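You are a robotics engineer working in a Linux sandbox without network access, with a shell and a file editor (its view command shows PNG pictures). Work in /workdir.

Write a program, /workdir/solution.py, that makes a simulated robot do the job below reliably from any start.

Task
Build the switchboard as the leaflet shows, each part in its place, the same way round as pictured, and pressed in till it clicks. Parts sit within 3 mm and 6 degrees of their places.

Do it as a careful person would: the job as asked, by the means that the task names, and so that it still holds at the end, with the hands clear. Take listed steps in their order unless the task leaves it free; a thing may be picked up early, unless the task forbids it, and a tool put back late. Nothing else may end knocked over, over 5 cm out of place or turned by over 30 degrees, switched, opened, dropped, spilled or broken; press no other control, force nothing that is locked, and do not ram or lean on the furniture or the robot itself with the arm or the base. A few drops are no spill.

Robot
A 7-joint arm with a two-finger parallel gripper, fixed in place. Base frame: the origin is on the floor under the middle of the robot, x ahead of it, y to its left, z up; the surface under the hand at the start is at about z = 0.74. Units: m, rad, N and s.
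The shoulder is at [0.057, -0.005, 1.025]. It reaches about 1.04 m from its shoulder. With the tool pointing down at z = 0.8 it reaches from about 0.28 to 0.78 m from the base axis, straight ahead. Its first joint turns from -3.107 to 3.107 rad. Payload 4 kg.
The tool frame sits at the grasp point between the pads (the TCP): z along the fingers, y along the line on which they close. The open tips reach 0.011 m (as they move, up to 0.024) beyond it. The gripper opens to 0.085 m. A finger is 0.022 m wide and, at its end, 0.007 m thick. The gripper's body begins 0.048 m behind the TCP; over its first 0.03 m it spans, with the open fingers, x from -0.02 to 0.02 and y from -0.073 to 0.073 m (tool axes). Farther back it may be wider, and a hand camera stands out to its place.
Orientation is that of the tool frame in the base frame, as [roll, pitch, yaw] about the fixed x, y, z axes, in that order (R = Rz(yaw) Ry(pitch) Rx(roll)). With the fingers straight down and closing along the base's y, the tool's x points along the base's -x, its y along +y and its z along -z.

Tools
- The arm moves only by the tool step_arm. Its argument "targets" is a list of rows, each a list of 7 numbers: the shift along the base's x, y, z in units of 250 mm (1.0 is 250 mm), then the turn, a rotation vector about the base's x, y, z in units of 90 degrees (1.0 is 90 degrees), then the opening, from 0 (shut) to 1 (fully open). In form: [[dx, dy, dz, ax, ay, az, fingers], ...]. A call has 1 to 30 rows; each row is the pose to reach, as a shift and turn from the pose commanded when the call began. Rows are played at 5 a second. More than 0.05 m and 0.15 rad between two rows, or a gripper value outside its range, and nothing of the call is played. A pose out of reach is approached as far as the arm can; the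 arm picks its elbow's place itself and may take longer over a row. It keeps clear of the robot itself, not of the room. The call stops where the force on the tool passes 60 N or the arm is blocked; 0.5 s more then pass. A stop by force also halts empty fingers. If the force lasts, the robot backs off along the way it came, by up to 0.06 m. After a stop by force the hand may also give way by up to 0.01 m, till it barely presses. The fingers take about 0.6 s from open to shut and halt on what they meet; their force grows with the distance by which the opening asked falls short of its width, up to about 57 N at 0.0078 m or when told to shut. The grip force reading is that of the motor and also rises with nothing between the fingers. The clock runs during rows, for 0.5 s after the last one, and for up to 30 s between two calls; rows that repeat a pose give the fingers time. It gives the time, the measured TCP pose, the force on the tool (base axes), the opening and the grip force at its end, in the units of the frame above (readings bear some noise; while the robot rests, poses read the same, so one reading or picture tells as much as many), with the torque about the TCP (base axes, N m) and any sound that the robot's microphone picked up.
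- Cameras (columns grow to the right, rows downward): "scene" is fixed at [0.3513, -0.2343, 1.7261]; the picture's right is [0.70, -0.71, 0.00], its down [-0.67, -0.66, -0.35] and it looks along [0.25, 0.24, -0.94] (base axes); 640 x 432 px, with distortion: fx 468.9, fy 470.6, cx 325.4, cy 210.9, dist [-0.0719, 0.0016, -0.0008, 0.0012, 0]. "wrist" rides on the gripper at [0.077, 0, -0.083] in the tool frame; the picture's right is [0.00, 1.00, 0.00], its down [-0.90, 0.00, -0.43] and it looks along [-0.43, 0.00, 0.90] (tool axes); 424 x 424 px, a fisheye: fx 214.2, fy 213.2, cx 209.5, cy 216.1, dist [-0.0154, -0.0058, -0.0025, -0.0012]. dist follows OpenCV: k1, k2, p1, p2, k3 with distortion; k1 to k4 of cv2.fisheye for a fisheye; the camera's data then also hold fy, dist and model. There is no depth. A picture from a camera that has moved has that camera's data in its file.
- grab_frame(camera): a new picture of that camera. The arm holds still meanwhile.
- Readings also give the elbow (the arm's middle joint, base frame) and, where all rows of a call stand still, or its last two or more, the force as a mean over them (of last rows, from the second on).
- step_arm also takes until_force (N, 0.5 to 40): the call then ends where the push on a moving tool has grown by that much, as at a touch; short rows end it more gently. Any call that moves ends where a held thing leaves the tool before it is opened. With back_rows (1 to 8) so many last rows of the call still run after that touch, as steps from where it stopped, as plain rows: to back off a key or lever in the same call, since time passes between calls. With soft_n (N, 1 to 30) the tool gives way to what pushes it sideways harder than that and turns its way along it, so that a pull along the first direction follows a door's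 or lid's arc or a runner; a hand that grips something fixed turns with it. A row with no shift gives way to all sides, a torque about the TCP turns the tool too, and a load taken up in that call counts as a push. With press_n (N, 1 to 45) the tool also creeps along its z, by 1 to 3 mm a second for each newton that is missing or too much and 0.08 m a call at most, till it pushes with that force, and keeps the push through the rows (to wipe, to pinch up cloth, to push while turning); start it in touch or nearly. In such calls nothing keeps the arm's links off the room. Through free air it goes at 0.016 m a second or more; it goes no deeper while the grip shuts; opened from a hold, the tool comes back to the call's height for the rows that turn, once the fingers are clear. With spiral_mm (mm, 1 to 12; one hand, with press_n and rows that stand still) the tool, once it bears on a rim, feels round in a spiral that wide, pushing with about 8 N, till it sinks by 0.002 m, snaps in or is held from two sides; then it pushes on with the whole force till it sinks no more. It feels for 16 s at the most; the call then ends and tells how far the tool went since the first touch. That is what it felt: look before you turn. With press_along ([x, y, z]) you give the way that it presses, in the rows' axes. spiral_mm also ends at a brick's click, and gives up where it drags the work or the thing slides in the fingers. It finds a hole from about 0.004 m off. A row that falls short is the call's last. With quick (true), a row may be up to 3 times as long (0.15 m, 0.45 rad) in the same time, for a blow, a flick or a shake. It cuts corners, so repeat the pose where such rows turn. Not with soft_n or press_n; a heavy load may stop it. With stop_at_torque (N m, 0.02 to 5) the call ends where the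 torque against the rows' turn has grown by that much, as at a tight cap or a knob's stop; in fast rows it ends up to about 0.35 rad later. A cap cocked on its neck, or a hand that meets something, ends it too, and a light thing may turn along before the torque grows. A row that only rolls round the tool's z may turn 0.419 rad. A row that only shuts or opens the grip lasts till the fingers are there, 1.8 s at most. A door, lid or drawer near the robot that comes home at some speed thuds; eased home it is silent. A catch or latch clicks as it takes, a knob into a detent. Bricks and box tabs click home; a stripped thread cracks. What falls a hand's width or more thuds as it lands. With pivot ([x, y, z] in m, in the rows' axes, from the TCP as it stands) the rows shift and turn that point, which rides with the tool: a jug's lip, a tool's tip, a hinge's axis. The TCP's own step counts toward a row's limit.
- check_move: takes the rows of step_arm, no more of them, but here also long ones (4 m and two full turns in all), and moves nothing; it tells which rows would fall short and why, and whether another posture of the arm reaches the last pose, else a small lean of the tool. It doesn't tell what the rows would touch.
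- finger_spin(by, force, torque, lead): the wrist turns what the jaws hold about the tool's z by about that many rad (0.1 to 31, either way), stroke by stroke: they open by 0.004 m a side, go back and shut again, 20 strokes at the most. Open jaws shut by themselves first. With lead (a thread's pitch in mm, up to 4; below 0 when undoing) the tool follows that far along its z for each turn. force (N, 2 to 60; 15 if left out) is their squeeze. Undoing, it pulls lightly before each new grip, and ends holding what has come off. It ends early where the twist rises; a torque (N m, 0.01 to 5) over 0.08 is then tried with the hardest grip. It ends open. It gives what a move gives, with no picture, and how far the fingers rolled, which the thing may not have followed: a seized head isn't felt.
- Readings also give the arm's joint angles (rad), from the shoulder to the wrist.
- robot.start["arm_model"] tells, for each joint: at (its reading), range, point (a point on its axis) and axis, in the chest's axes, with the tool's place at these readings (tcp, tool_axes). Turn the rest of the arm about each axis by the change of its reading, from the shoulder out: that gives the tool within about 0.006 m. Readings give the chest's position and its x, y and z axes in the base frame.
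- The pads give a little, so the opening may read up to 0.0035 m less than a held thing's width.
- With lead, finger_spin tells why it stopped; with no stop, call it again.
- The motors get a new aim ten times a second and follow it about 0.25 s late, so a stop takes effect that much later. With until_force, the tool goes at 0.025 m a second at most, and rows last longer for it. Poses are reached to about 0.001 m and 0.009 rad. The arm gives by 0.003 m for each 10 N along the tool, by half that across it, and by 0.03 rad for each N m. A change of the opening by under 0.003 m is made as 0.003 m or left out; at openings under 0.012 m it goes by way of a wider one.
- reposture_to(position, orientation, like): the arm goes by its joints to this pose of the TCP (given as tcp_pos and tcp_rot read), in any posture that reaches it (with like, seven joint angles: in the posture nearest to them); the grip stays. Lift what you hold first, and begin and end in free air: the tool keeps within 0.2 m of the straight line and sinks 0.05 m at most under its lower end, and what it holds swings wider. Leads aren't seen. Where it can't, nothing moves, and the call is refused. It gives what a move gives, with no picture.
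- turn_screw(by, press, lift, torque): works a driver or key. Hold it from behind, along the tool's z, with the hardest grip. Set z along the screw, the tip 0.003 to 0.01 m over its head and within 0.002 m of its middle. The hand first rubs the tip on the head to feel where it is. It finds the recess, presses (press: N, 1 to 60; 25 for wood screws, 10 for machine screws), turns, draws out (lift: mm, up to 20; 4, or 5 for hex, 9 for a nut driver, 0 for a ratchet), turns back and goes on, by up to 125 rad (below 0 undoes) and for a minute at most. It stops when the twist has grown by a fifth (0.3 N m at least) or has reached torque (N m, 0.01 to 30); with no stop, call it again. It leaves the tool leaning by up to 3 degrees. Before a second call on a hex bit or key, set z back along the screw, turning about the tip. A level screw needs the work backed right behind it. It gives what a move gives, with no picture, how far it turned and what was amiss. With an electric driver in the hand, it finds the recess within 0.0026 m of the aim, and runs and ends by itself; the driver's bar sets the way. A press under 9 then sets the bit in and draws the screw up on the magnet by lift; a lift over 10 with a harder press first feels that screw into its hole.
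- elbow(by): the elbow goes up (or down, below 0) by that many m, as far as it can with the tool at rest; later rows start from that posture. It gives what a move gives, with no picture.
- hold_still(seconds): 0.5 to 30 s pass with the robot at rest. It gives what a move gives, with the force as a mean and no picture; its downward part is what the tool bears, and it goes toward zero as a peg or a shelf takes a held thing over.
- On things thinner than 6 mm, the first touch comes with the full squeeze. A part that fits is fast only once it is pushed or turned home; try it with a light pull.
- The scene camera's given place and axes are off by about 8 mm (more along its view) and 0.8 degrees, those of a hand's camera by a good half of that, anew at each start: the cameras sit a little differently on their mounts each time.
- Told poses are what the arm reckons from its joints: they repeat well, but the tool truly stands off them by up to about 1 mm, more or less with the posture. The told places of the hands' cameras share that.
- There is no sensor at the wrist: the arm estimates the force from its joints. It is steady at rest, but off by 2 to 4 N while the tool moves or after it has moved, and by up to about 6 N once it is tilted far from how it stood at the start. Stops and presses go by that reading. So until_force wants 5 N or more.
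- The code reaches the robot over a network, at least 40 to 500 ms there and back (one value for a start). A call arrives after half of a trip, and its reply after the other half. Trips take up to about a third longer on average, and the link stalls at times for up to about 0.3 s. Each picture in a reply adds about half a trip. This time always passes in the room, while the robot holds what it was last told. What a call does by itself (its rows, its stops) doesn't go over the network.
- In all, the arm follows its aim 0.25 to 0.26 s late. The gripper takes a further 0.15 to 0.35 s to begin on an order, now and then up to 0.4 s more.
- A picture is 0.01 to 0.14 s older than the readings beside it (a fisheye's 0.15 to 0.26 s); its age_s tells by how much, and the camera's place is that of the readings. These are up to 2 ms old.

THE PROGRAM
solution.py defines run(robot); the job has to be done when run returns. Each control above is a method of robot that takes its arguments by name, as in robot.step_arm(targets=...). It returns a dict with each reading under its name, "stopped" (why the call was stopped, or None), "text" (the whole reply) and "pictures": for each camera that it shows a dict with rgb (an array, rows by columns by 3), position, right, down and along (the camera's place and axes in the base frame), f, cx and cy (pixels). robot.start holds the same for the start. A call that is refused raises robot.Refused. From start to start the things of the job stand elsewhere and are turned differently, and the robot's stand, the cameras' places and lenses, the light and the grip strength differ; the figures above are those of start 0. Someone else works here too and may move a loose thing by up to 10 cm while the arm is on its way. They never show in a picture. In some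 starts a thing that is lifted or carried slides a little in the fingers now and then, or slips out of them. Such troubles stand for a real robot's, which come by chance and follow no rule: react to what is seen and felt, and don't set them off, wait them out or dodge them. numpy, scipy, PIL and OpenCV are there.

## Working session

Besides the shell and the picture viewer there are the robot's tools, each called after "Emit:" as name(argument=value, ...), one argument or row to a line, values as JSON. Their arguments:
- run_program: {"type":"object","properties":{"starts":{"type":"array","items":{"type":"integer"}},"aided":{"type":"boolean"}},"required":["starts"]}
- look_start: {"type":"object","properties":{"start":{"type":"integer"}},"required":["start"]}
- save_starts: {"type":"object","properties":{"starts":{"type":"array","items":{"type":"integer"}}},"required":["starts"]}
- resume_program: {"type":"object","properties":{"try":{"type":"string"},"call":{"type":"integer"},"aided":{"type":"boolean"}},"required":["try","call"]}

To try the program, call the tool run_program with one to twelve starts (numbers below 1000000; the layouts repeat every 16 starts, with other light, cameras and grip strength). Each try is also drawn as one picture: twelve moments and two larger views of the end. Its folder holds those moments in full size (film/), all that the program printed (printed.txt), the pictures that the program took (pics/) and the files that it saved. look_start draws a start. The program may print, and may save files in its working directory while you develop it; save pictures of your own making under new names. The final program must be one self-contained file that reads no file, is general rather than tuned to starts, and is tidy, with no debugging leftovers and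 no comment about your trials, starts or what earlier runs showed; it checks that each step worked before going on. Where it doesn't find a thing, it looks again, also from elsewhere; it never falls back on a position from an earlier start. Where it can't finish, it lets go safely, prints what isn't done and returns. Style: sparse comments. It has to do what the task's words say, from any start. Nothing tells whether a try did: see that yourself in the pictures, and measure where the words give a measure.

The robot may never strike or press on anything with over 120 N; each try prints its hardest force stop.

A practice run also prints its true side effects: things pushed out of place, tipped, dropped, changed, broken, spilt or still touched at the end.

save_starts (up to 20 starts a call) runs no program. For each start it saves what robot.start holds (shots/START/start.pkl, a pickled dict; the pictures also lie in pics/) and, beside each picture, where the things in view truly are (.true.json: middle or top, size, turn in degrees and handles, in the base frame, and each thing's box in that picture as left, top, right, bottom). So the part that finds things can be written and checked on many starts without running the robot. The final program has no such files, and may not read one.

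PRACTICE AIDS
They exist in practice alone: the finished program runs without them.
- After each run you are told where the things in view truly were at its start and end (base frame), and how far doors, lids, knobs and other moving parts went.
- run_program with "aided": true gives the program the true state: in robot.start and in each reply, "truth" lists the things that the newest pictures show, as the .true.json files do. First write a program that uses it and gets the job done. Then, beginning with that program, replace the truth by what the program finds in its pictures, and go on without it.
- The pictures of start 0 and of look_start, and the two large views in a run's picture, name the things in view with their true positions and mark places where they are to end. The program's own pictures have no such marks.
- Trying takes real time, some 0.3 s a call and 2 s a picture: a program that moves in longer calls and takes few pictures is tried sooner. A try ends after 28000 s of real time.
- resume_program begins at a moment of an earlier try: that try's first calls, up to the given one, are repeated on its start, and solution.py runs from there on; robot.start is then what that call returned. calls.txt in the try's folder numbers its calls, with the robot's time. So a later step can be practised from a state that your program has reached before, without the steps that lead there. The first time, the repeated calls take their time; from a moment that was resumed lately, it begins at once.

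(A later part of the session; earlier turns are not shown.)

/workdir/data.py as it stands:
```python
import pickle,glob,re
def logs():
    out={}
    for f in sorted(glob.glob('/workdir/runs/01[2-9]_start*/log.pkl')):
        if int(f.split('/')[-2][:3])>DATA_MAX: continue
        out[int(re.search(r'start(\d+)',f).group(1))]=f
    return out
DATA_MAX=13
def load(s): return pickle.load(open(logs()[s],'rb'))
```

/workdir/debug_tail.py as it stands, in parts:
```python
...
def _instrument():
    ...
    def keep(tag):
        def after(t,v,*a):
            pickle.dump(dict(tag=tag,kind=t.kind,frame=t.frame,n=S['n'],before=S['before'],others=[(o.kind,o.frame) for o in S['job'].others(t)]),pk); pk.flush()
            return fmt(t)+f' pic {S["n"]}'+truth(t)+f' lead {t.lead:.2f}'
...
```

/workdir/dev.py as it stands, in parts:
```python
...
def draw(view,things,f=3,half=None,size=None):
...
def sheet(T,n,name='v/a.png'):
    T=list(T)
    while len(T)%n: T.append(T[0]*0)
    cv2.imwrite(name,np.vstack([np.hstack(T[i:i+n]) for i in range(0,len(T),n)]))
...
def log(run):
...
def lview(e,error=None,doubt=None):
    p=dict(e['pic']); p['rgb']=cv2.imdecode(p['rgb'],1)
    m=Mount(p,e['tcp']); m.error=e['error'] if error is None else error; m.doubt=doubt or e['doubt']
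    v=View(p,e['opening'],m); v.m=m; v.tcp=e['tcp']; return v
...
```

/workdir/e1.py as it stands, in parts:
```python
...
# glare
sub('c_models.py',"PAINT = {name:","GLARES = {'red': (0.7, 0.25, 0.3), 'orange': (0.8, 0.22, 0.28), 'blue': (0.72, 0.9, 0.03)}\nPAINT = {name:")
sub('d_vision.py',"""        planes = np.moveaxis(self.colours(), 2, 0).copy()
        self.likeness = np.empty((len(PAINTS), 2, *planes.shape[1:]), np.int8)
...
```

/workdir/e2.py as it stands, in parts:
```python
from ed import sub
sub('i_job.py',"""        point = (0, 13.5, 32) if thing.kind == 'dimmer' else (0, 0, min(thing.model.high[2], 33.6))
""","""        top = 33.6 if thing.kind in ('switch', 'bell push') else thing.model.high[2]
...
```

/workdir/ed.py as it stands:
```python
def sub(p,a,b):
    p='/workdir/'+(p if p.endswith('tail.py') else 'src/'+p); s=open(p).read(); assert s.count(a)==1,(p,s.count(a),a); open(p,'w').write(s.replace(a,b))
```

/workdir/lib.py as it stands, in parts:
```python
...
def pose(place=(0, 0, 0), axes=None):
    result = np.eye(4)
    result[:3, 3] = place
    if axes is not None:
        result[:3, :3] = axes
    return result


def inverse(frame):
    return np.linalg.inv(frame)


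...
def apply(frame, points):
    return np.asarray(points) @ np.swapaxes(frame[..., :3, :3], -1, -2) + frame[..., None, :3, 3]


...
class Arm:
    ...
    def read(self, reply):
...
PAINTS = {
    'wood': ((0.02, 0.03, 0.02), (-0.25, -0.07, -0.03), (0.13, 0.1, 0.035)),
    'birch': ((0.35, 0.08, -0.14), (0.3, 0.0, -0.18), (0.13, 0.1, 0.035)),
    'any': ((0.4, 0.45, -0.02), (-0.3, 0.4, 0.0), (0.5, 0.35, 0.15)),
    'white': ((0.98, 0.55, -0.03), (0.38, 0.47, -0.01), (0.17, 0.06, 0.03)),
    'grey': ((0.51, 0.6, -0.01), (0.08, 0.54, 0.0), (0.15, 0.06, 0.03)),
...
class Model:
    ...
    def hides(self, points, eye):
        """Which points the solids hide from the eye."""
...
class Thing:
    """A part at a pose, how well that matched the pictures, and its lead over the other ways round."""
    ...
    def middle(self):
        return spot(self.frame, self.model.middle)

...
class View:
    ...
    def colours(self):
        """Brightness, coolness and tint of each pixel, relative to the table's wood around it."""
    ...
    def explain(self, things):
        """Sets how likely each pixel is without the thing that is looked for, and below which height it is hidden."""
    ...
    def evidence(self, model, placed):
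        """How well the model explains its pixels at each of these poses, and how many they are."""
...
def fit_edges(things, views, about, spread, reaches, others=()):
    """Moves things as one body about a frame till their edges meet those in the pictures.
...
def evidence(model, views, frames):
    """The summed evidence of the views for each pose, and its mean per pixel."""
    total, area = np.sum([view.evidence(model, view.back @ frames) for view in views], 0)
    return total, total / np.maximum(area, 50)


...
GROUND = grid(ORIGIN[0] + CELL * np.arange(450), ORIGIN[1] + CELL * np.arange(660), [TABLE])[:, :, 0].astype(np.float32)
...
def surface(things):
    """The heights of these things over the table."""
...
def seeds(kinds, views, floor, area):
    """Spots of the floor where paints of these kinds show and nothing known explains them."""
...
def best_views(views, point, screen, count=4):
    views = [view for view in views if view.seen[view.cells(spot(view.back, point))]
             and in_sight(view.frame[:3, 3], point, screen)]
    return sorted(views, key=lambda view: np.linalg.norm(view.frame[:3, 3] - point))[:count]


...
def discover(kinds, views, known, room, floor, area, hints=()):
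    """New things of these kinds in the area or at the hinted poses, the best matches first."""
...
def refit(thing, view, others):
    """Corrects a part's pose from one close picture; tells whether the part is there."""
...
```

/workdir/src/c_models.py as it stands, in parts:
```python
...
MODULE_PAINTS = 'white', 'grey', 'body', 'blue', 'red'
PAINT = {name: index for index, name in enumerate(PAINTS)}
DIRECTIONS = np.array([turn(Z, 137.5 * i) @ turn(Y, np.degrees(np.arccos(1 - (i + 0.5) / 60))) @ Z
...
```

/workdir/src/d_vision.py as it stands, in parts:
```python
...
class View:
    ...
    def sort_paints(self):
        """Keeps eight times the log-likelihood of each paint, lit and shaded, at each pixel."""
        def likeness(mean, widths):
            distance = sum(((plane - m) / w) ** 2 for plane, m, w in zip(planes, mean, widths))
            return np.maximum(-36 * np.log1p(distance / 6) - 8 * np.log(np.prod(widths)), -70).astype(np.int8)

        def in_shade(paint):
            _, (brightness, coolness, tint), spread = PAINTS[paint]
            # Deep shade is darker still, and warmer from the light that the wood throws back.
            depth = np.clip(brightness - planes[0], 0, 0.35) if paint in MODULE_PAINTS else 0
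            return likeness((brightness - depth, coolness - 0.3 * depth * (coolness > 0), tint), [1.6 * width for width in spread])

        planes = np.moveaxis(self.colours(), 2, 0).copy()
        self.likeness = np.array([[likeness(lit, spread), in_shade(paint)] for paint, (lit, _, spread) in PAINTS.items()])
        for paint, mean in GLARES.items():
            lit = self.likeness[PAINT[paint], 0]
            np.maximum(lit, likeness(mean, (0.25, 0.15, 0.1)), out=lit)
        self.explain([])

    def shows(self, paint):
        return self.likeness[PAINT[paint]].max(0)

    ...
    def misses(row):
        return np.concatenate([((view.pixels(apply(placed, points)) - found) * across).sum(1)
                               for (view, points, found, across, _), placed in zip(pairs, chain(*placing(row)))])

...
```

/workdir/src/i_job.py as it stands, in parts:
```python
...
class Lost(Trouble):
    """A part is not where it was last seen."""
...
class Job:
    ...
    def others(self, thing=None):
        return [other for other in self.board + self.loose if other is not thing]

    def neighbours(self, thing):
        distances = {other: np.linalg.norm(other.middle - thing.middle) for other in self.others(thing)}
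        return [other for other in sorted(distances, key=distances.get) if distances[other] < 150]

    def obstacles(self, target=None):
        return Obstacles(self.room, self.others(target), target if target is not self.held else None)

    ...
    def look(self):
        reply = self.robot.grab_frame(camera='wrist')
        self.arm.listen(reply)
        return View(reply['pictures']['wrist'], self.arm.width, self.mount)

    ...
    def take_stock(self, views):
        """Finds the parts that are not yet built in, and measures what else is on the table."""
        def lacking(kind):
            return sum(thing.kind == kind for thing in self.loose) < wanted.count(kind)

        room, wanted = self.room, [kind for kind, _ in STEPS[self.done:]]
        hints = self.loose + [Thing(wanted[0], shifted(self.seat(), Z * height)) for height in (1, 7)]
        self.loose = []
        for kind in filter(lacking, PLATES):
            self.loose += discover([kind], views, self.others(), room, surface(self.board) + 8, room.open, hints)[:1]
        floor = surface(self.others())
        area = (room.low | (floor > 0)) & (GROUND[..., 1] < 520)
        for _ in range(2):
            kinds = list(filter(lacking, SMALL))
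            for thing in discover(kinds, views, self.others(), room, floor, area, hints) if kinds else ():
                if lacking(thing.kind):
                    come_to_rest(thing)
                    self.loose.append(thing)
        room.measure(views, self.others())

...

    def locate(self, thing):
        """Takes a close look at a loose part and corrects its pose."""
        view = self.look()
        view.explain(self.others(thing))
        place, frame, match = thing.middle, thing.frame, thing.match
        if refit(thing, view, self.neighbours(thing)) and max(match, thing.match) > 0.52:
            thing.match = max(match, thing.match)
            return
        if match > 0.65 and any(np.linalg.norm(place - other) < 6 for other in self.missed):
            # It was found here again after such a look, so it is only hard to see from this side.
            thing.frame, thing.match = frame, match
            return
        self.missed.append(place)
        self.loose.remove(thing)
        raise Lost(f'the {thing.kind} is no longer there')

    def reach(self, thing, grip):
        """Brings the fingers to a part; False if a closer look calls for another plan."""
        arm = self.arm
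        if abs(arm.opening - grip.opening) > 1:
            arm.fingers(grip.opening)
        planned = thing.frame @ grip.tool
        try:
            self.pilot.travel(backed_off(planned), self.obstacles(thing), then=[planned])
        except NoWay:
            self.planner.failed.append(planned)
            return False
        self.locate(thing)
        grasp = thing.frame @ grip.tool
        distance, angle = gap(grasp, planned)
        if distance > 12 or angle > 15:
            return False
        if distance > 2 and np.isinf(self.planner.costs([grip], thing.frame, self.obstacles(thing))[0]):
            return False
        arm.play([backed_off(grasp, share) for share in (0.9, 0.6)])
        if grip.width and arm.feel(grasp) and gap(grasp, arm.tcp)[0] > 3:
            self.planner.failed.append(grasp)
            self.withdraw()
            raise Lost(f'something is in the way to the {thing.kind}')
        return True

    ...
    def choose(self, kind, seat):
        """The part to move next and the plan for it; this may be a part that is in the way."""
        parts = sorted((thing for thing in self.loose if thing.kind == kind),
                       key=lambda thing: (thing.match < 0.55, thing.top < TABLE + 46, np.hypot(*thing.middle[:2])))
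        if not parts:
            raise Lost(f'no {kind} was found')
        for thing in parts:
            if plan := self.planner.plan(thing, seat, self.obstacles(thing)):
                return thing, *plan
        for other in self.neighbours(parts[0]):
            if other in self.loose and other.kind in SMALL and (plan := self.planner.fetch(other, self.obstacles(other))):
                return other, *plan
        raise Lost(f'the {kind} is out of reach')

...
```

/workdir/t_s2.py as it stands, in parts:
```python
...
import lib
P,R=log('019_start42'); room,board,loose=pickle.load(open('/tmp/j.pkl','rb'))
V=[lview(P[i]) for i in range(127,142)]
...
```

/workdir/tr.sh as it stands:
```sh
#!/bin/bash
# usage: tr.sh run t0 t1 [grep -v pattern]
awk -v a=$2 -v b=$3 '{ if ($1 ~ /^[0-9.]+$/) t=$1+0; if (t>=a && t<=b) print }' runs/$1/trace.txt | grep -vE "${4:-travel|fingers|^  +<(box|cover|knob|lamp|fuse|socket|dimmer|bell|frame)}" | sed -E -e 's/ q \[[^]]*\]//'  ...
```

```bash
cd /workdir; python mk_resume.py 026_start36 10 877 -303; python -m py_compile solution.py; sed -i 's/^MAXS=9/MAXS=4/' solution.py; ./tr.sh 026_start37 50 420 "travel|fingers|m 0.00|^  +<(box|cover|knob|lamp|fuse|socket|dimmer|bell|switch)" | cut -c1-200 | head -50
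```

```text
 58.1 take_stock 
 <frame [470.1, -10.4, 752.4] up[-0.09, 0.02, 1] yaw 179 m 0.84> TRUE d [-0.1, -0.6, 0.6] yaw 179 tilt 5
 58.1 choose frame [575.2,200.5,777.3 y-90] -> <frame [470.1, -10.4, 752.4] up[-0.09, 0.02, 1] yaw 179 m 0.84> <grip y w33 o46 c0.0> [575.2,200.5,777.3 y-90] True 
 58.1 pick <frame [470.1, -10.4, 752.4] up[-0.09, 0.02, 1] yaw 179 m 0.84> <grip y w33 o46 c0.0>
 95.2 refit -> True <frame [470.5, -12, 752.4] up[-0.08, 0.02, 1] yaw 179 m 0.86> pic 16 TRUE d [-0.5, 1, 0.6] yaw 179 tilt 5 lead 0.15 
 99.8 feel [423.9,-10.9,768.9 y179 l1,5] -> True tcp [423.8,-10.7,773.1 y179 l1,5] F [1, -2, 2] w 46.5 clicks 0 stopped in row 2: the force on the tool changed by as much a 
 101.3 pick !! Lost something is in the way to the frame
 101.3 put_down 
 101.3 search 
 152.8 take_stock 
 <frame [425.8, -72, 750.5] up[-0.08, 0.01, 1] yaw 165 m 0.77> TRUE d [-0.8, 1, 0.5] yaw 165 tilt 4
 152.8 choose frame [575.2,200.5,777.3 y-90] -> <frame [425.8, -72, 750.5] up[-0.08, 0.01, 1] yaw 165 m 0.77> <grip y w33 o46 c0.0> [575.2,200.5,777.3 y-90] True 
 152.8 pick <frame [425.8, -72, 750.5] up[-0.08, 0.01, 1] yaw 165 m 0.77> <grip y w33 o46 c0.0>
 175.5 refit -> True <frame [425.6, -72.4, 750.3] up[-0.07, 0, 1] yaw 164 m 0.87> pic 32 TRUE d [-0.6, 1.4, 0.7] yaw 165 tilt 4 lead 0.15 
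 179.7 feel [380.9,-59.9,767.4 y164 l0,4] -> False tcp [380.6,-60.1,767.4 y165 l0,4] F [1, -2, 0] w 46 clicks 0 
 179.7 refit -> True <frame [425.8, -73.2, 750.7] up[-0.07, 0, 1] yaw 164 m 0.84> pic 33 TRUE d [-0.8, 2.2, 0.3] yaw 165 tilt 4 lead 0.15 
 183.5 insert [575.2,200.5,777.3 y-90] <grip y w33 o46 c0.0>
 188.5 refit_held [574.9,154.5,831.5 y-90] -> True <frame [575.8, 199.9, 811.1] yaw -90 m 0.73> pic 34 TRUE d [-0.8, -0.9, -0.1] yaw -90 tilt 0 lead 0.15 
 188.5 aim [575.2,200.5,777.3 y-90] -> [575.2,200.5,777.3 y-90] [574.2,155,801.6 y-90] hand <frame [575.8, 199.9, 811.1] yaw -90 m 0.73> tcp [574.9,154.5,831.5 y-90] 
 192.1 feel [574.2,155,801.6 y-90] -> False tcp [574.7,155.2,802.7 y-90] F [1, 0, 0] w 33.1 clicks 0 
 201.8 feel [575.2,200.4,808.6 y-90] -> False tcp [575.4,201,809.7 y-90] F [1, 0, 4] w 0 clicks 0 
 204.1 push 17 tcp [575.7,201.1,809.5 y-90] F [1, 1, 18] w 0 clicks 0 
 206.4 push 21 tcp [575.8,201.3,809.4 y-90] F [-1, -1, 23] w 0 clicks 0 
 208.7 push 25 tcp [575.6,201.4,809.4 y-90 l1,0] F [-1, -1, 25] w 0 clicks 0 
 211 push 29 tcp [575.6,201.3,809.4 y-90 l1,0] F [-1, 0, 30] w 0 clicks 0 
 213.3 push 33 tcp [575.6,201.3,809.3 y-90 l1,0] F [0, -1, 33] w 0 clicks 0 
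 215.6 push 37 tcp [575.8,201.6,809.4 y-90] F [-1, -1, 37] w 0 clicks 0 
 217.9 ## heard: snap
 217.9 push 41 tcp [575.3,201.2,808.5 y-90 l1,-0] F [-1, -1, 41] w 0 clicks 1 
 220.5 fasten 
 220.5 choose switch [611.4,256.6,765.3 y-90] -> <switch [708.2, -6, 757.5] yaw -97 m 0.60> <grip y w44.3 o58.3 c0.0> [611.4,256.6,765.3 y-90] True 
 220.5 pick <switch [708.2, -6, 757.5] yaw -97 m 0.60> <grip y w44.3 o58.3 c0.0>
 230.1 refit -> True <switch [708.4, -4.8, 757.5] yaw -99 m 0.74> pic 35 TRUE d [-0.4, -1.2, -0.5] yaw -98 tilt 0 lead 0.15 
 234.4 feel [708.4,-4.8,783 y81] -> False tcp [708,-4.3,782.1 y82] F [-1, 1, 2] w 58.4 clicks 0 
 234.4 refit -> True <switch [707.9, -5.2, 757.5] yaw -98 m 0.72> pic 36 TRUE d [0.1, -0.8, -0.5] yaw -98 tilt 0 lead 0.15 
 238.7 insert [611.4,256.6,765.3 y-90] <grip y w44.3 o58.3 c0.0>
 242.1 refit_held [611.4,257.4,855.9 y90] -> True <switch [610.9, 256.8, 829.6] yaw -90 m 0.40> pic 37 TRUE d [0.1, -0.8, 0.4] yaw -90 tilt 0 lead 0.15 
 242.1 aim [611.4,256.6,765.3 y-90] -> [611.4,256.6,765.3 y-90] [611.7,257.2,809.1 y90] hand <switch [610.9, 256.8, 829.6] yaw -90 m 0.40> tcp [611.4,257.4,855.9 y90] 
 246 feel [611.7,257.2,809.1 y90] -> True tcp [611.9,257.1,822.4 y90] F [0, -2, 3] w 44.4 clicks 0 TOUCH 
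 248.2 push 18 tcp [611.2,257.2,813.6 y90 l-1,0] F [-3, -4, 16] w 44.4 clicks 0 
 258.3 feel [611.3,256.6,822.2 y90] -> True tcp [612.5,256.5,828.4 y90] F [-2, -1, 2] w 0 clicks 0 TOUCH 
 260.6 push 17 tcp [612.8,256.2,827.4 y90 l-1,-0] F [-1, -3, 16] w 0 clicks 0 
 262.9 push 21 tcp [613.2,256.4,826.6 y90 l-1,-0] F [-2, -3, 21] w 0 clicks 0 
 265.7 ## heard: snap
 265.7 ## stopped stopped in row 8: the force on the tool passed its limit at 60 N (the readings are from after the stop); the commanded pose is now the measured one
 265.7 push 25 tcp [611.8,256,822.5 y90 l-0,-1] F [-1, 0, 4] w 0 clicks 1 stopped in row 8: the force on the tool passed its limit at 
 268.1 fasten 
 268.1 choose switch [611.3,234.1,765.3 y-90] -> <switch [716, 209.7, 750.6] up[1, 0, 0.07] yaw -36 m 0.70> <grip y w44.3 o58.3 c0.0> [434.3,191.7,749.3 y-45 l10,0] False 
 268.1 pick <switch [716, 209.7, 750.6] up[1, 0, 0.07] yaw -36 m 0.70> <grip y w44.3 o58.3 c0.0>
 280.3 refit -> True <switch [716.5, 211, 750.6] up[1, 0, 0.07] yaw -37 m 0.75> pic 38 TRUE d [-0.5, -1, 0.4] yaw -38 tilt 85 lead 0.15 
```

Emit:
resume_program(
  try="026_start36",
  call=492,
  aided=true,
)

```text
start 36: the program ran to its end; ended at 1537 s after 336 calls; force stops 1, the hardest at 60 N; side effects: none; picture: runs/030_start36/film.png
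truly, at the start (base frame, m): module frame middle [0.539, -0.11, 0.754], turned 66.0 degrees; light switch module middle [0.674, 0.207, 0.751], turned 24.0 degrees; light switch module middle [0.791, 0.255, 0.751], turned -131.0 degrees; light switch module middle [0.724, -0.079, 0.751], turned 51.0 degrees; light switch module middle [0.697, -0.204, 0.751], turned 82.0 degrees; fan dimmer module middle [0.7, -0.323, 0.761], turned -69.0 degrees; pilot lamp module middle [0.716, 0.137, 0.751], turned -15.0 degrees; fuse module middle [0.715, 0.068, 0.751], turned -78.0 degrees; bell push module middle [0.742, -0.143, 0.757], turned -96.0 degrees; light switch module middle [0.877, -0.303, 0.751], turned -13.0 degrees; socket module middle [0.693, -0.007, 0.756], turned -111.0 degrees; dimmer knob middle [0.857, -0.371, 0.747], turned -179.0 degrees; cover plate middle [0.548, -0.341, 0.754], turned 82.0 degrees; plate rest middle [0.563, -0.118, 0.745], turned -93.0 degrees; inlet elbow middle [0.517, 0.282, 0.77], turned -90.0 degrees; filter spout middle [0.623, 0.273, 0.828], turned -90.0 degrees
truly, at the end (base frame, m): module frame middle [0.575, 0.1, 0.781], turned -90.0 degrees; light switch module middle [0.611, 0.089, 0.783], turned -90.0 degrees; light switch module middle [0.611, 0.111, 0.783], turned -90.0 degrees; light switch module middle [0.611, 0.134, 0.783], turned -90.0 degrees; light switch module middle [0.611, 0.156, 0.783], turned -90.0 degrees; fan dimmer module middle [0.611, 0.055, 0.786], turned -90.0 degrees; pilot lamp module middle [0.539, 0.156, 0.782], turned 90.0 degrees; fuse module middle [0.539, 0.134, 0.782], turned 90.0 degrees; bell push module middle [0.539, 0.111, 0.783], turned -90.0 degrees; light switch module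 middle [0.539, 0.089, 0.783], turned -90.0 degrees; socket module middle [0.539, 0.055, 0.781], turned -90.0 degrees; dimmer knob middle [0.611, 0.055, 0.805], turned 152.0 degrees; cover plate middle [0.575, 0.1, 0.789], turned 90.0 degrees; plate rest middle [0.563, -0.118, 0.745], turned -93.0 degrees; inlet elbow middle [0.517, 0.282, 0.77], turned -90.0 degrees; filter spout middle [0.623, 0.273, 0.828], turned -90.0 degrees
trying again: the switch is no longer there
trying again: the part left the fingers
trying again: the switch is no longer there
switch: clicked in
cover: clicked in
trying again: the knob is out of reach
knob: clicked in
robot 1537s real 587s cpu 90s pics 106 rss 346
```

```bash
cd /workdir; ./tr.sh 030_start36 940 1150 "fingers|m 0.00" | cut -c1-200 | head -40
```

```text
 940.9 travel [595.1,99.9,935.9 y180 l-0,20] tcp [595.5,99.4,936 y-180 l0,20] F [1, 0, 0] w 84.5 clicks 0 
 944.2 travel [620.2,153.9,934.5 y-130 l-0,-10] tcp [619.8,154.3,934.7 y-130 l0,-10] F [0, 0, 1] w 84.5 clicks 0 
 947.5 travel [571.5,120.4,935.9 y-80 l-0,20] tcp [571.8,120.8,936 y-80 l-0,20] F [2, 1, -1] w 84.5 clicks 0 
 950.7 travel [521.4,164.3,935.9 y-50 l0,-20] tcp [521.4,164.7,936.1 y-50 l-0,-20] F [1, -1, 0] w 84.5 clicks 0 
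 950.7 take_stock 
 <cover [548.2, -340.8, 754.9] yaw -98 m 0.90> TRUE d [-0.2, -0.2, -0.9] yaw 82 tilt 0
 <switch [967.5, -301.3, 750.6] up[1, 0, 0.07] yaw -13 m 0.77> TRUE d [0.5, -0.7, 0.4] yaw -15 tilt 85
 <knob [857.8, -371.2, 747.5] yaw -143 m 0.64> TRUE d [-0.8, 0.2, -0.5] yaw -179 tilt 0 
 950.7 choose switch [538.7,88.9,765.4 y-90] -> <knob [857.8, -371.2, 747.5] yaw -143 m 0.64> <grip x w24 o33 c5.8 skew> [372,148,740 y172] False 
 950.7 pick <knob [857.8, -371.2, 747.5] yaw -143 m 0.64> <grip x w24 o33 c5.8 skew>
 970.5 travel [837.6,-359.6,836.2 y150 l-0,35] tcp [837.6,-360.3,835.9 y150 l-0,35] F [2, 0, 0] w 32.8 clicks 0 
 970.5 refit -> True <knob [857.3, -371.3, 747.5] yaw -142 m 0.87> pic 16 TRUE d [-0.3, 0.3, -0.5] yaw -179 tilt 0 lead 0.00 
 974.7 feel [849.6,-366.8,770.7 y150 l-0,35] -> False tcp [850.5,-366.6,772 y150 l-0,35] F [1, 0, 0] w 32.8 clicks 0 
 974.7 refit -> True <knob [856.4, -371, 747.5] yaw -142 m 0.77> pic 17 TRUE d [0.6, 0, -0.5] yaw -179 tilt 0 lead 0.00 
 977.7 lay [372,148,740 y172] 33
 984.3 travel [366.1,169.7,837.3 y105 l-0,35] tcp [366.4,169.9,838.1 y105 l0,35] F [1, 0, 1] w 23.5 clicks 0 
 987.5 feel [369.8,155.9,770.8 y105 l-0,35] -> False tcp [370,155.7,771.5 y105 l-0,35] F [1, -1, 4] w 23.5 clicks 0 
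 990.3 choose switch [538.7,88.9,765.4 y-90] -> <switch [967.5, -301.3, 750.6] up[1, 0, 0.07] yaw -13 m 0.77> <grip y w0 o0 c3.5> [887.8,-331.2,749.3 y-13 l10,0] False 
 990.3 drag <switch [967.5, -301.3, 750.6] up[1, 0, 0.07] yaw -13 m 0.77> <grip y w0 o0 c3.5> [887.8,-331.2,749.3 y-13 l10,0]
1000.7 reposture [470,-130,1010 y-168] tcp [470.1,-130,1011 y-168] F [1, 0, 0] w 0 clicks 0 
1005.4 travel [922,-321.8,834.7 y-172 l4,70] tcp [921.7,-321.4,835.2 y-172 l4,70] F [4, -2, -2] w 0 clicks 0 
1005.4 refit -> False <switch [966.1, -301.5, 750.6] up[1, 0, 0.07] yaw -13 m 0.34> pic 18 TRUE d [1.9, -0.5, 0.4] yaw -15 tilt 85 lead 0.15 
1005.4 drag !! Lost the switch is no longer there
1005.4 put_down 
1005.4 search 
1012.9 reposture [470,-130,1010 y170] tcp [470.1,-129.7,1009.8 y170] F [0, 1, 0] w 0 clicks 0 
1016.8 travel [770.1,-351.1,866.3 y161 l0,40] tcp [769.9,-351,866 y161 l-0,40] F [3, 0, 0] w 0 clicks 0 
1018.6 travel !! NoWay no way there
1022.2 travel [822.3,-199.8,866.3 y161 l0,40] tcp [822.6,-199.6,866.8 y161 l-0,40] F [2, -1, 0] w 84.5 clicks 0 
1025.4 travel [862.1,-352.6,866.3 y163 l0,40] tcp [862.4,-353,865.9 y163 l-0,40] F [3, 0, 0] w 84.5 clicks 0 
1025.4 travel !! NoWay no way there
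1025.4 travel !! NoWay no way there
1030.6 travel [638.9,-316.9,934.5 y-174 l-0,10] tcp [638.7,-316.9,934.1 y-174 l0,10] F [2, 0, 0] w 84.5 clicks 0 
1033.1 travel [642.3,-146.2,934.5 y-160 l-0,10] tcp [642.5,-145.8,934.6 y-160 l0,10] F [1, 0, 0] w 84.5 clicks 0 
1035.6 travel [649.8,24.6,934.5 y-145 l-0,10] tcp [649.5,24.8,934.7 y-145 l0,10] F [0, 0, 0] w 84.5 clicks 0 
1038.1 travel [660.2,198.2,934.5 y-131 l-0,10] tcp [660.5,198.5,934.4 y-131 l0,10] F [2, 0, 0] w 84.5 clicks 0 
1040.6 travel [615.6,375.8,934.5 y-118 l0,10] tcp [615.6,375.8,934.6 y-118 l0,10] F [1, 0, 0] w 84.5 clicks 0 
1043.1 travel [491,375.8,934.5 y-118 l0,10] tcp [491.4,375.4,934.5 y-118 l0,10] F [2, 1, 0] w 84.5 clicks 0 
1045.9 travel [476.5,139.9,934.5 y-135 l0,10] tcp [475.9,139.3,934.2 y-135 l-0,10] F [2, 0, 0] w 84.5 clicks 0 
1048.6 travel [464.4,-89.4,934.5 y-155 l-0,10] tcp [464.4,-89.7,934.7 y-155 l-0,10] F [1, 1, 0] w 84.5 clicks 0 
```

```bash
cd /workdir; export OMP_NUM_THREADS=1 OPENBLAS_NUM_THREADS=1; cat > t_tr.py <<'EOF'
from dev import *
import sys
P,R=log(sys.argv[1]); n0,n1=int(sys.argv[2]),int(sys.argv[3])
for n in range(n0,n1):
    e=P[n]; print(n,e['t'],e['tcp'][:3,3].round(),round(e['opening']),[(u['name'],u['centre'],u['yaw'],u['tilt']) for u in e['truth'] or [] if any(k in u['name'] for k in sys.argv[4:]) and abs(u['centre'][1])<0.15])
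EOF
python t_tr.py 026_start37 14 21 frame rest; sed -n '/ 95.2 refit/,/ 112/p' runs/026_start37/trace.txt | head -14 | cut -c1-220;  ./tr.sh 030_start36 1060 1600 "travel|fingers|m 0.00|push|feel" | cut -c1-200 | head -70
```

```text
14 54.5 [572. 222. 936.] 85 [('module frame', [0.47, -0.011, 0.753], 179.0, 5)]
15 58.1 [521. 266. 936.] 85 [('module frame', [0.47, -0.011, 0.753], 179.0, 5)]
16 95.2 [421.  -9. 838.] 46 [('module frame', [0.47, -0.011, 0.753], 179.0, 5), ('plate rest', [0.551, -0.027, 0.745], -102.0, 0)]
17 106.8 [ 640. -222.  934.] 85 [('module frame', [0.425, -0.071, 0.751], 165.0, 4), ('plate rest', [0.537, -0.044, 0.745], -100.0, 0)]
18 109.5 [645. -76. 935.] 85 [('module frame', [0.425, -0.071, 0.751], 165.0, 4), ('plate rest', [0.537, -0.044, 0.745], -100.0, 0)]
19 112.2 [653.  72. 934.] 85 [('module frame', [0.425, -0.071, 0.751], 165.0, 4), ('plate rest', [0.537, -0.044, 0.745], -100.0, 0)]
20 114.9 [662. 223. 934.] 85 [('module frame', [0.425, -0.071, 0.751], 165.0, 4)]
1072.3 take_stock 
 <cover [547.9, -340.7, 755.2] yaw 82 m 0.79> TRUE d [0.1, -0.3, -1.2] yaw 82 tilt 0
 <switch [967.1, -301.7, 750.6] up[1, 0, 0.07] yaw -14 m 0.76> TRUE d [0.9, -0.3, 0.4] yaw -15 tilt 85
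 <knob [371.7, 147.3, 747.5] yaw -50 m 0.56> TRUE d [0.3, 0.7, -0.5] yaw 136 tilt 0 
1072.3 choose switch [538.7,88.9,765.4 y-90] -> <switch [967.1, -301.7, 750.6] up[1, 0, 0.07] yaw -14 m 0.76> <grip y w0 o0 c3.5> [897.4,-356,749.3 y-14 l10,0] False 
1072.3 drag <switch [967.1, -301.7, 750.6] up[1, 0, 0.07] yaw -14 m 0.76> <grip y w0 o0 c3.5> [897.4,-356,749.3 y-14 l10,0]
1096.5 refit -> True <switch [968.3, -302.1, 750.6] up[1, 0, 0.07] yaw -16 m 0.81> pic 37 TRUE d [-0.3, 0.1, 0.4] yaw -15 tilt 85 lead 0.15 
1105.1 choose switch [538.7,88.9,765.4 y-90] -> <switch [881.7, -352.1, 750.6] up[1, 0, 0.07] yaw -16 m 0.81> <grip y w48 o57 c6.1 skew> [404.8,28.7,749.3 y74 l10,0] False 
1105.1 pick <switch [881.7, -352.1, 750.6] up[1, 0, 0.07] yaw -16 m 0.81> <grip y w48 o57 c6.1 skew>
1121.7 reposture [470,-130,1010 y35] tcp [470.2,-130.1,1009.9 y35] F [1, 1, 0] w 56.8 clicks 0 
1126.2 refit -> True <switch [876.5, -352.7, 750.6] up[1, 0, 0.07] yaw -15 m 0.73> pic 38 TRUE d [-0.5, 0.7, 0.4] yaw -17 tilt 85 lead 0.15 
1129.7 refit -> True <switch [877.4, -352, 750.6] up[1, 0, 0.07] yaw -11 m 0.77> pic 39 TRUE d [-1.4, 0, 0.4] yaw -17 tilt 85 lead 0.15 
1133.2 lay [404.8,28.7,749.3 y74 l10,0] 57
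1143.2 choose switch [538.7,88.9,765.4 y-90] -> <switch [400, 12, 750.6] up[1, 0, 0.07] yaw 74 m 0.81> <grip y w44.3 o58.3 c0.6> [400,12,740 y90] False 
1143.2 pick <switch [400, 12, 750.6] up[1, 0, 0.07] yaw 74 m 0.81> <grip y w44.3 o58.3 c0.6>
1148.8 refit -> True <switch [400.5, 15.1, 750.6] up[1, 0, 0.07] yaw 80 m 0.70> pic 40 TRUE d [0.5, -1.1, 0.4] yaw 79 tilt 85 lead 0.15 
1152.3 refit -> True <switch [399.4, 15.2, 750.6] up[1, 0, 0.07] yaw 83 m 0.82> pic 41 TRUE d [1.6, -1.2, 0.4] yaw 79 tilt 85 lead 0.15 
1155.8 lay [400,12,740 y90] 58.3
1165.7 choose switch [538.7,88.9,765.4 y-90] -> <switch [400, 12, 757.5] yaw 90 m 0.82> <grip y w44.3 o58.3 c0.0> [538.7,88.9,765.4 y-90] True 
1165.7 pick <switch [400, 12, 757.5] yaw 90 m 0.82> <grip y w44.3 o58.3 c0.0>
1173.9 refit -> True <switch [399.9, 11.4, 757.5] yaw 90 m 0.77> pic 42 TRUE d [0.1, 0.6, 0.5] yaw 90 tilt 0 lead 0.15 
1177.6 refit -> True <switch [400.2, 10.8, 757.5] yaw 90 m 0.73> pic 43 TRUE d [-0.2, 1.2, 0.5] yaw 90 tilt 0 lead 0.15 
1181 insert [538.7,88.9,765.4 y-90] <grip y w44.3 o58.3 c0.0>
1184 ## stopped stopped in row 12: the held thing left the tool; the commanded pose is now the measured one
1184 put_down 
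1185.4 search 
1247.6 take_stock 
 <cover [548.2, -341.4, 754.9] yaw 82 m 0.78> TRUE d [-0.2, 0.4, -0.9] yaw 82 tilt 0
 <switch [439.2, 35.4, 757.5] yaw 38 m 0.64> TRUE d [-0.2, 0.6, 0.5] yaw 38 tilt 0
 <knob [667.1, 525.6, 747.5] up[0, 0, -1] yaw 43 m 0.52> TRUE d [-295.1, -377.6, -0.5] yaw 136 tilt 0 
1247.6 choose switch [538.7,88.9,765.4 y-90] -> <switch [439.2, 35.4, 757.5] yaw 38 m 0.64> <grip y w44.3 o58.3 c0.0> [538.7,88.9,765.4 y-90] True 
1247.6 pick <switch [439.2, 35.4, 757.5] yaw 38 m 0.64> <grip y w44.3 o58.3 c0.0>
1266.3 reposture [470,17.7,1010 y-145] tcp [469.5,18,1009.6 y-145] F [1, 0, 0] w 58.5 clicks 0 
1268.4 refit -> True <switch [438.3, 35.6, 757.5] yaw 38 m 0.75> pic 62 TRUE d [0.7, 0.4, 0.5] yaw 38 tilt 0 lead 0.15 
1272 refit -> False <switch [438.1, 35.1, 757.5] yaw 38 m 0.33> pic 63 TRUE d [0.9, 0.9, 0.5] yaw 38 tilt 0 lead 0.15 
1273.7 pick !! Lost the switch is no longer there
1273.7 put_down 
1273.7 search 
1337.3 take_stock 
 <cover [548.4, -340.6, 755] yaw -98 m 0.89> TRUE d [-0.4, -0.4, -1] yaw 82 tilt 0
 <switch [438.9, 35.9, 757.5] yaw 38 m 0.72> TRUE d [0.1, 0.1, 0.5] yaw 38 tilt 0
 <knob [667.4, 525.9, 747.5] up[0, 0, -1] yaw 79 m 0.49> TRUE d [-295.4, -377.9, -0.5] yaw 136 tilt 0 
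1337.3 choose switch [538.7,88.9,765.4 y-90] -> <switch [438.9, 35.9, 757.5] yaw 38 m 0.72> <grip y w44.3 o58.3 c0.0> [538.7,88.9,765.4 y-90] True 
1337.3 pick <switch [438.9, 35.9, 757.5] yaw 38 m 0.72> <grip y w44.3 o58.3 c0.0>
1353.3 refit -> True <switch [438.4, 36.1, 757.5] yaw 38 m 0.78> pic 82 TRUE d [0.6, -0.1, 0.5] yaw 38 tilt 0 lead 0.15 
1356.9 refit -> False <switch [437.9, 35.2, 757.5] yaw 38 m 0.33> pic 83 TRUE d [1.1, 0.8, 0.5] yaw 38 tilt 0 lead 0.15 
1360.4 insert [538.7,88.9,765.4 y-90] <grip y w44.3 o58.3 c0.0>
1365.8 refit_held [538.3,89.2,855.4 y90] -> True <switch [538.4, 89.6, 830.7] yaw -90 m 0.62> pic 84 TRUE d [0.6, -0.6, -0.7] yaw -90 tilt 0 lead 0.15 
1365.8 aim [538.7,88.9,765.4 y-90] -> [538.7,88.9,765.4 y-90] [538.6,88.6,807.6 y90] hand <switch [538.4, 89.6, 830.7] yaw -90 m 0.62> tcp [538.3,89.2,855.4 y90] 
1388.3 ## heard: snap
1388.3 ## stopped stopped in row 5: the force on the tool passed its limit at 60 N (the readings are from after the stop); the commanded pose is now the measured one
1390.3 fasten 
1390.3 choose cover [574.7,100.2,785.4 y-90] -> <cover [548.4, -340.6, 755] yaw -98 m 0.89> <grip y w25.8 o38.8 c0.0> [574.7,100.2,785.4 y-90] True 
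1390.3 pick <cover [548.4, -340.6, 755] yaw -98 m 0.89> <grip y w25.8 o38.8 c0.0>
1398.8 reposture [470,-130,1010 y95] tcp [470,-130.5,1009.5 y94] F [1, 1, -1] w 38.7 clicks 0 
1401.9 refit -> True <cover [547.9, -340.8, 754.8] yaw -98 m 0.77> pic 85 TRUE d [0.1, -0.2, -0.8] yaw 82 tilt 0 lead 0.00 
1405.7 refit -> True <cover [547.8, -340.7, 755.4] yaw -98 m 0.90> pic 86 TRUE d [0.2, -0.3, -1.4] yaw 82 tilt 0 lead 0.00 
1408.6 insert [574.7,100.2,785.4 y-90] <grip y w25.8 o38.8 c0.0>
1412.4 refit_held [574.4,145.8,848.2 y90] -> True <cover [574.5, 101, 824.5] up[-0.01, 0, 1] yaw -90 m 0.87> pic 87 TRUE d [0.5, 0, -0.5] yaw 90 tilt 0 lead 0.00 
1412.4 aim [574.7,100.2,785.4 y-90] -> [574.7,100.2,785.4 y-90] [574.7,145.2,812.9 y90] hand <cover [574.5, 101, 824.5] up[-0.01, 0, 1] yaw -90 m 0.87> tcp [574.4,145.8,848.2 y90] 
1440.2 ## heard: snap
1442.5 fasten 
1442.5 choose !! Lost the knob is out of reach
1442.5 put_down 
1442.5 search 
1490.9 take_stock 
 <knob [371.7, 147, 747.5] yaw 174 m 0.51> TRUE d [0.3, 1, -0.5] yaw 136 tilt 0 
1490.9 choose knob [610.8,55.3,797.4 y-90] -> <knob [371.7, 147, 747.5] yaw 174 m 0.51> <grip x w24 o38 c0.2> [610.8,55.3,797.4 y-180] True 
1490.9 pick <knob [371.7, 147, 747.5] yaw 174 m 0.51> <grip x w24 o38 c0.2>
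1504.5 refit -> True <knob [372.3, 148.3, 747.5] yaw 173 m 0.83> pic 103 TRUE d [-0.3, -0.3, -0.5] yaw 136 tilt 0 lead 0.00 
```

```bash
cd /workdir; export OMP_NUM_THREADS=1 OPENBLAS_NUM_THREADS=1; cat > t_c.py <<'EOF'
from dev import *
P,R=log('030_start36'); T=[]
for n in 63,18:
    r=[r for r in R if r['n']==n][0]; v=lview(P[n]); t=Thing(r['kind'],r['frame']); T.append(draw(v,[t],2,150,220))
    print(n,fit_edges([t],[v],pose(t.middle),[.3]*6,(1.5,))[2],evidence(t.model,[v],t.frame[None])[1])
room,board,loose=pickle.load(open('/tmp/j.pkl','rb'))
for rng in range(44,62),range(64,82):
    V=[lview(P[i]) for i in rng]; t=Thing('knob',pose((372,148,740)))
    for v in V: v.explain(board)
    for v in best_views(V,t.middle,surface(board),4):
        c=Thing(t.kind,t.frame); sh=fit_edges([c],[v],pose(c.middle),[1]*6,(1.5,))[2]
        print(V.index(v),round(np.linalg.norm(v.frame[:3,3]-t.middle)),round(sh,2),evidence(t.model,[v],t.frame[None])[1].round(2))
        T.append(draw(v,[],5,80,220))
    floor=surface(board); area=(room.low|(floor>0))&(GROUND[...,1]<520)
    print([(x.middle.round().tolist(),round(x.match,2)) for x in discover(['knob'],V,board+loose[:1],room,floor,area)])
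    S=seeds(['knob'],V,floor,area); print(len(S),np.nonzero(np.linalg.norm(S[:,:2]-[372,148],axis=1)<15))
sheet(T,5)
EOF
python t_c.py
```

```text
63 0.5326484 [0.2]
18 0.419388 [0.11]
2 262 0.65 [-0.49]Traceback (most recent call last):
  File "/workdir/t_c.py", line 13, in <module>
    T.append(draw(v,[],5,80,220))
             ~~~~^^^^^^^^^^^^^^^
  File "/workdir/dev.py", line 13, in draw
    m=((view.pixels(spot(view.back,things[0].middle))+0.5)*f).astype(int).clip(0,424*f-1); im=cv2.copyMakeBorder(im,half,half,half,half,0)[m[1]:m[1]+2*half,m[0]:m[0]+2*half]
                                   ~~~~~~^^^
IndexError: list index out of range
```

View /workdir/v/a.png

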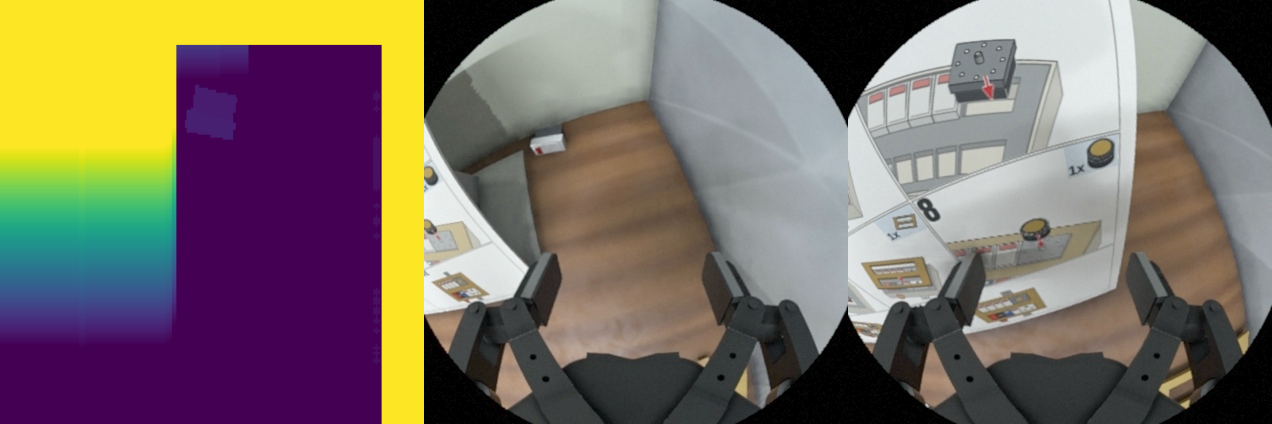

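```bash
cd /workdir; export OMP_NUM_THREADS=1 OPENBLAS_NUM_THREADS=1; sed -i 's/T.append(draw(v,\[\],5,80,220))/T.append(draw(v,[t],5,80,220)); C=v.colours(); print("   top",C[v.cells(spot(v.back,np.array([372,148,755.])))])/' t_c.py; python t_c.py
```

```text
63 0.5326484 [0.2]
18 0.419388 [0.11]
2 262 0.65 [-0.49]
   top [ 0.6   0.49 -0.01]
17 271 0.8 [0.61]
   top [ 0.47 -0.14 -0.5 ]
9 291 0.72 [-0.71]
   top [ 0.73  0.48 -0.01]
16 351 0.65 [0.19]
   top [ 0.51  0.03 -0.44]
[([435.0, -460.0, 755.0], np.float32(0.55)), ([667.0, 526.0, 748.0], np.float32(0.51)), ([372.0, 147.0, 748.0], np.float32(0.38))]
36 (array([1]),)
2 263 0.71 [-0.42]
   top [ 0.63  0.49 -0.01]
17 271 0.8 [0.6]
   top [ 0.45 -0.26 -0.55]
9 322 0.65 [-0.59]
   top [ 0.71  0.52 -0.02]
16 351 0.53 [0.3]
   top [ 0.48  0.03 -0.44]
[([667.0, 526.0, 748.0], np.float32(0.47)), ([372.0, 147.0, 749.0], np.float32(0.36))]
31 (array([11]),)
```

View /workdir/v/a.png

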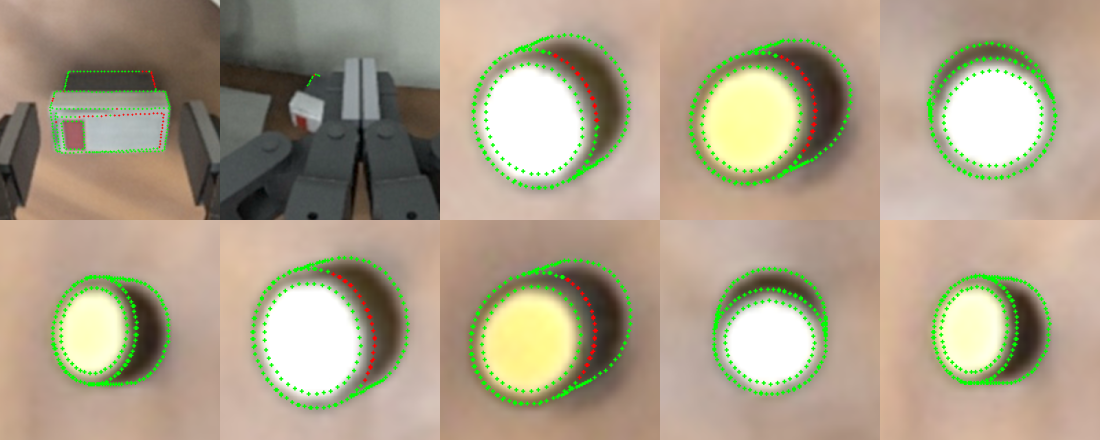

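```bash
cd /workdir; export OMP_NUM_THREADS=1 OPENBLAS_NUM_THREADS=1; cat > /tmp/e.py <<'EOF'
from ed import sub
sub('d_vision.py', """            np.maximum(lit, likeness(mean, (0.25, 0.15, 0.1)), out=lit)
""", """            np.maximum(lit, likeness(mean, (0.25, 0.15, 0.1)), out=lit)
        for paint in SHINY_PAINTS:
            lit = self.likeness[PAINT[paint], 0]
            np.maximum(lit, 36, out=lit, where=self.rgb[..., :2].min(2) > 243)
""")
sub('c_models.py', "PAINT = {name", "SHINY_PAINTS = 'white', 'brass', 'gold'\nPAINT = {name")
sub('i_job.py', """        def lacking(kind):
            return sum(thing.kind == kind for thing in self.loose) < wanted.count(kind)
""", """        def lacking(kind):
            return sum(thing.kind == kind for thing in self.loose) < wanted.count(kind)

        def doubt(thing):
            return 0.1 * (thing.match < 0.6) * self.misses(thing, 25) - thing.match
""")
sub('i_job.py', """            for thing in discover(kinds, views, self.others(), room, floor, area, hints) if kinds else ():""",
"""            for thing in sorted(discover(kinds, views, self.others(), room, floor, area, hints), key=doubt) if kinds else ():""")
sub('i_job.py', """    def obstacles(self, target=None):""", """    def misses(self, thing, radius):
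        \"\"\"How often a part was sought in vain around there.\"\"\"
        return sum(np.linalg.norm(thing.middle - place) < radius for place in self.missed)

    def obstacles(self, target=None):""")
s=open('/workdir/src/i_job.py').read()
a=s.index("    def locate(self, thing):"); b=s.index("    def reach(self")
s=s[:a]+'''    def locate(self, thing):
        """Takes a close look at a loose part and corrects its pose; tells whether it was seen."""
        view, seen = self.look(), Thing(thing.kind, thing.frame, thing.lead)
        view.explain(self.others(thing))
        if not refit(seen, view, self.neighbours(thing)) or max(seen.match, thing.match) < 0.52:
            return False
        thing.frame, thing.lead, thing.match = seen.frame, seen.lead, max(seen.match, thing.match)
        return True

'''+s[b:]
open('/workdir/src/i_job.py','w').write(s)
sub('i_job.py', """        self.locate(thing)
        grasp = thing.frame @ grip.tool
""", """        # A part that was missed here and then found here again is only hard to see from this side.
        if not self.locate(thing) and not (thing.match > 0.65 and self.misses(thing, 6)):
            self.missed.append(thing.middle)
            raise Lost(f'the {thing.kind} is no longer there')
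        grasp = thing.frame @ grip.tool
""")
sub('i_job.py', """        raise Lost(f'the {kind} is out of reach')""", """        self.missed.append(parts[0].middle)
        raise Lost(f'the {kind} is out of reach')""")
sub('i_job.py', """                self.planner.failed.append(grasp)
                raise Lost(f'the grip on""", """                self.planner.failed.append(grasp)
                self.missed.append(thing.middle + 7 * Z)
                raise Lost(f'the grip on""") if 0 else None
EOF
python /tmp/e.py; ./mk.sh; sed -i "s/for o in S\['job'\].others(t)\]/for o in S['job'].others(t) if o.frame is not S['before']]/" debug_tail.py; sed -i 's/T.append(draw(v,\[t\],5,80,220)); C=v.colours().*/pass/' t_c.py; python t_c.py
```

```text
63 0.5326484 [0.2]
18 0.419388 [0.11]
2 262 0.65 [0.13]
17 271 0.8 [0.61]
9 291 0.72 [-0.02]
16 351 0.65 [0.19]
[([435.0, -460.0, 755.0], np.float32(0.55)), ([667.0, 526.0, 748.0], np.float32(0.51)), ([372.0, 147.0, 748.0], np.float32(0.47))]
37 (array([0]),)
2 263 0.71 [0.18]
17 271 0.8 [0.6]
9 322 0.65 [-0.56]
16 351 0.53 [0.38]
[([667.0, 526.0, 748.0], np.float32(0.47)), ([372.0, 148.0, 749.0], np.float32(0.45))]
34 (array([1]),)
```

```bash
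cd /workdir; export OMP_NUM_THREADS=1 OPENBLAS_NUM_THREADS=1; cat > t_dark.py <<'EOF'
from dev import *
P,R=log('030_start36')
def show(v,t,n):
    C=v.colours(); m=t.model; Pl=v.back@t.frame; eye=inverse(Pl)[:3,3]
    vis=(m.normals@eye>m.depths+40)&~m.hides(m.points,eye)
    cells=v.cells(apply(Pl,m.points)); vis&=v.seen[cells]; out=[]; up=(m.normals@t.frame[2,:3])>0.5
    for key in sorted({(p,q) for p,q in zip(m.paints[vis],up[vis])}):
        s=vis&(m.paints==key[0])&(up==key[1])
        odds=v.likeness[key[0],1-key[1]][cells][s].astype(int)-v.usual[cells][s]
        out.append(f'{list(PAINTS)[key[0]]}{"^" if key[1] else ""} n{s.sum()} {np.median(C[cells][s],0)} rgb{np.median(v.rgb[cells][s],0).astype(int)} odds {np.clip(odds,-24,24).mean():.0f}')
    print(n,' | '.join(out))
for n in 46,53,60,66,73,80,81: show(lview(P[n]),Thing('knob',pose((372,147.6,740))),n)
EOF
python t_dark.py
```

```text
46 black n35 [-0.74  0.1  -0.06] rgb[63 54 40] odds 2 | brass^ n41 [ 0.58  0.48 -0.02] rgb[255 255 251] odds 8 | rim^ n25 [ 0.02  0.34 -0.02] rgb[141 132 119] odds -6
53 black n20 [-0.47  0.11 -0.07] rgb[70 58 46] odds -5 | brass^ n41 [ 0.69  0.46 -0.03] rgb[252 253 246] odds 3 | rim^ n25 [ 0.11  0.34 -0.05] rgb[137 129 114] odds -11
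60 black n40 [-0.94  0.07 -0.01] rgb[48 39 28] odds 7 | brass^ n41 [ 0.44  0.1  -0.31] rgb[230 229 158] odds 2 | rim^ n25 [-0.05  0.1  -0.21] rgb[127 114  83] odds 7
66 black n35 [-0.82  0.09 -0.05] rgb[53 44 35] odds 4 | brass^ n41 [ 0.61  0.47 -0.03] rgb[253 255 250] odds 5 | rim^ n25 [-0.02  0.34 -0.04] rgb[129 121 109] odds -5
73 black n35 [-0.54  0.18 -0.03] rgb[68 58 48] odds 3 | brass^ n41 [ 0.63  0.47 -0.03] rgb[236 237 235] odds -20 | rim^ n25 [ 0.15  0.36 -0.04] rgb[137 131 119] odds -11
80 black n40 [-0.92  0.07  0.02] rgb[53 40 30] odds 9 | brass^ n41 [ 0.43  0.1  -0.33] rgb[248 245 165] odds 9 | rim^ n25 [-0.05  0.09 -0.23] rgb[135 127  92] odds 7
81 black n35 [-0.93  0.19 -0.01] rgb[40 33 28] odds 18 | brass^ n41 [ 0.43 -0.08 -0.39] rgb[223 200 107] odds 17 | rim^ n25 [-0.25  0.   -0.23] rgb[93 76 52] odds 13
```

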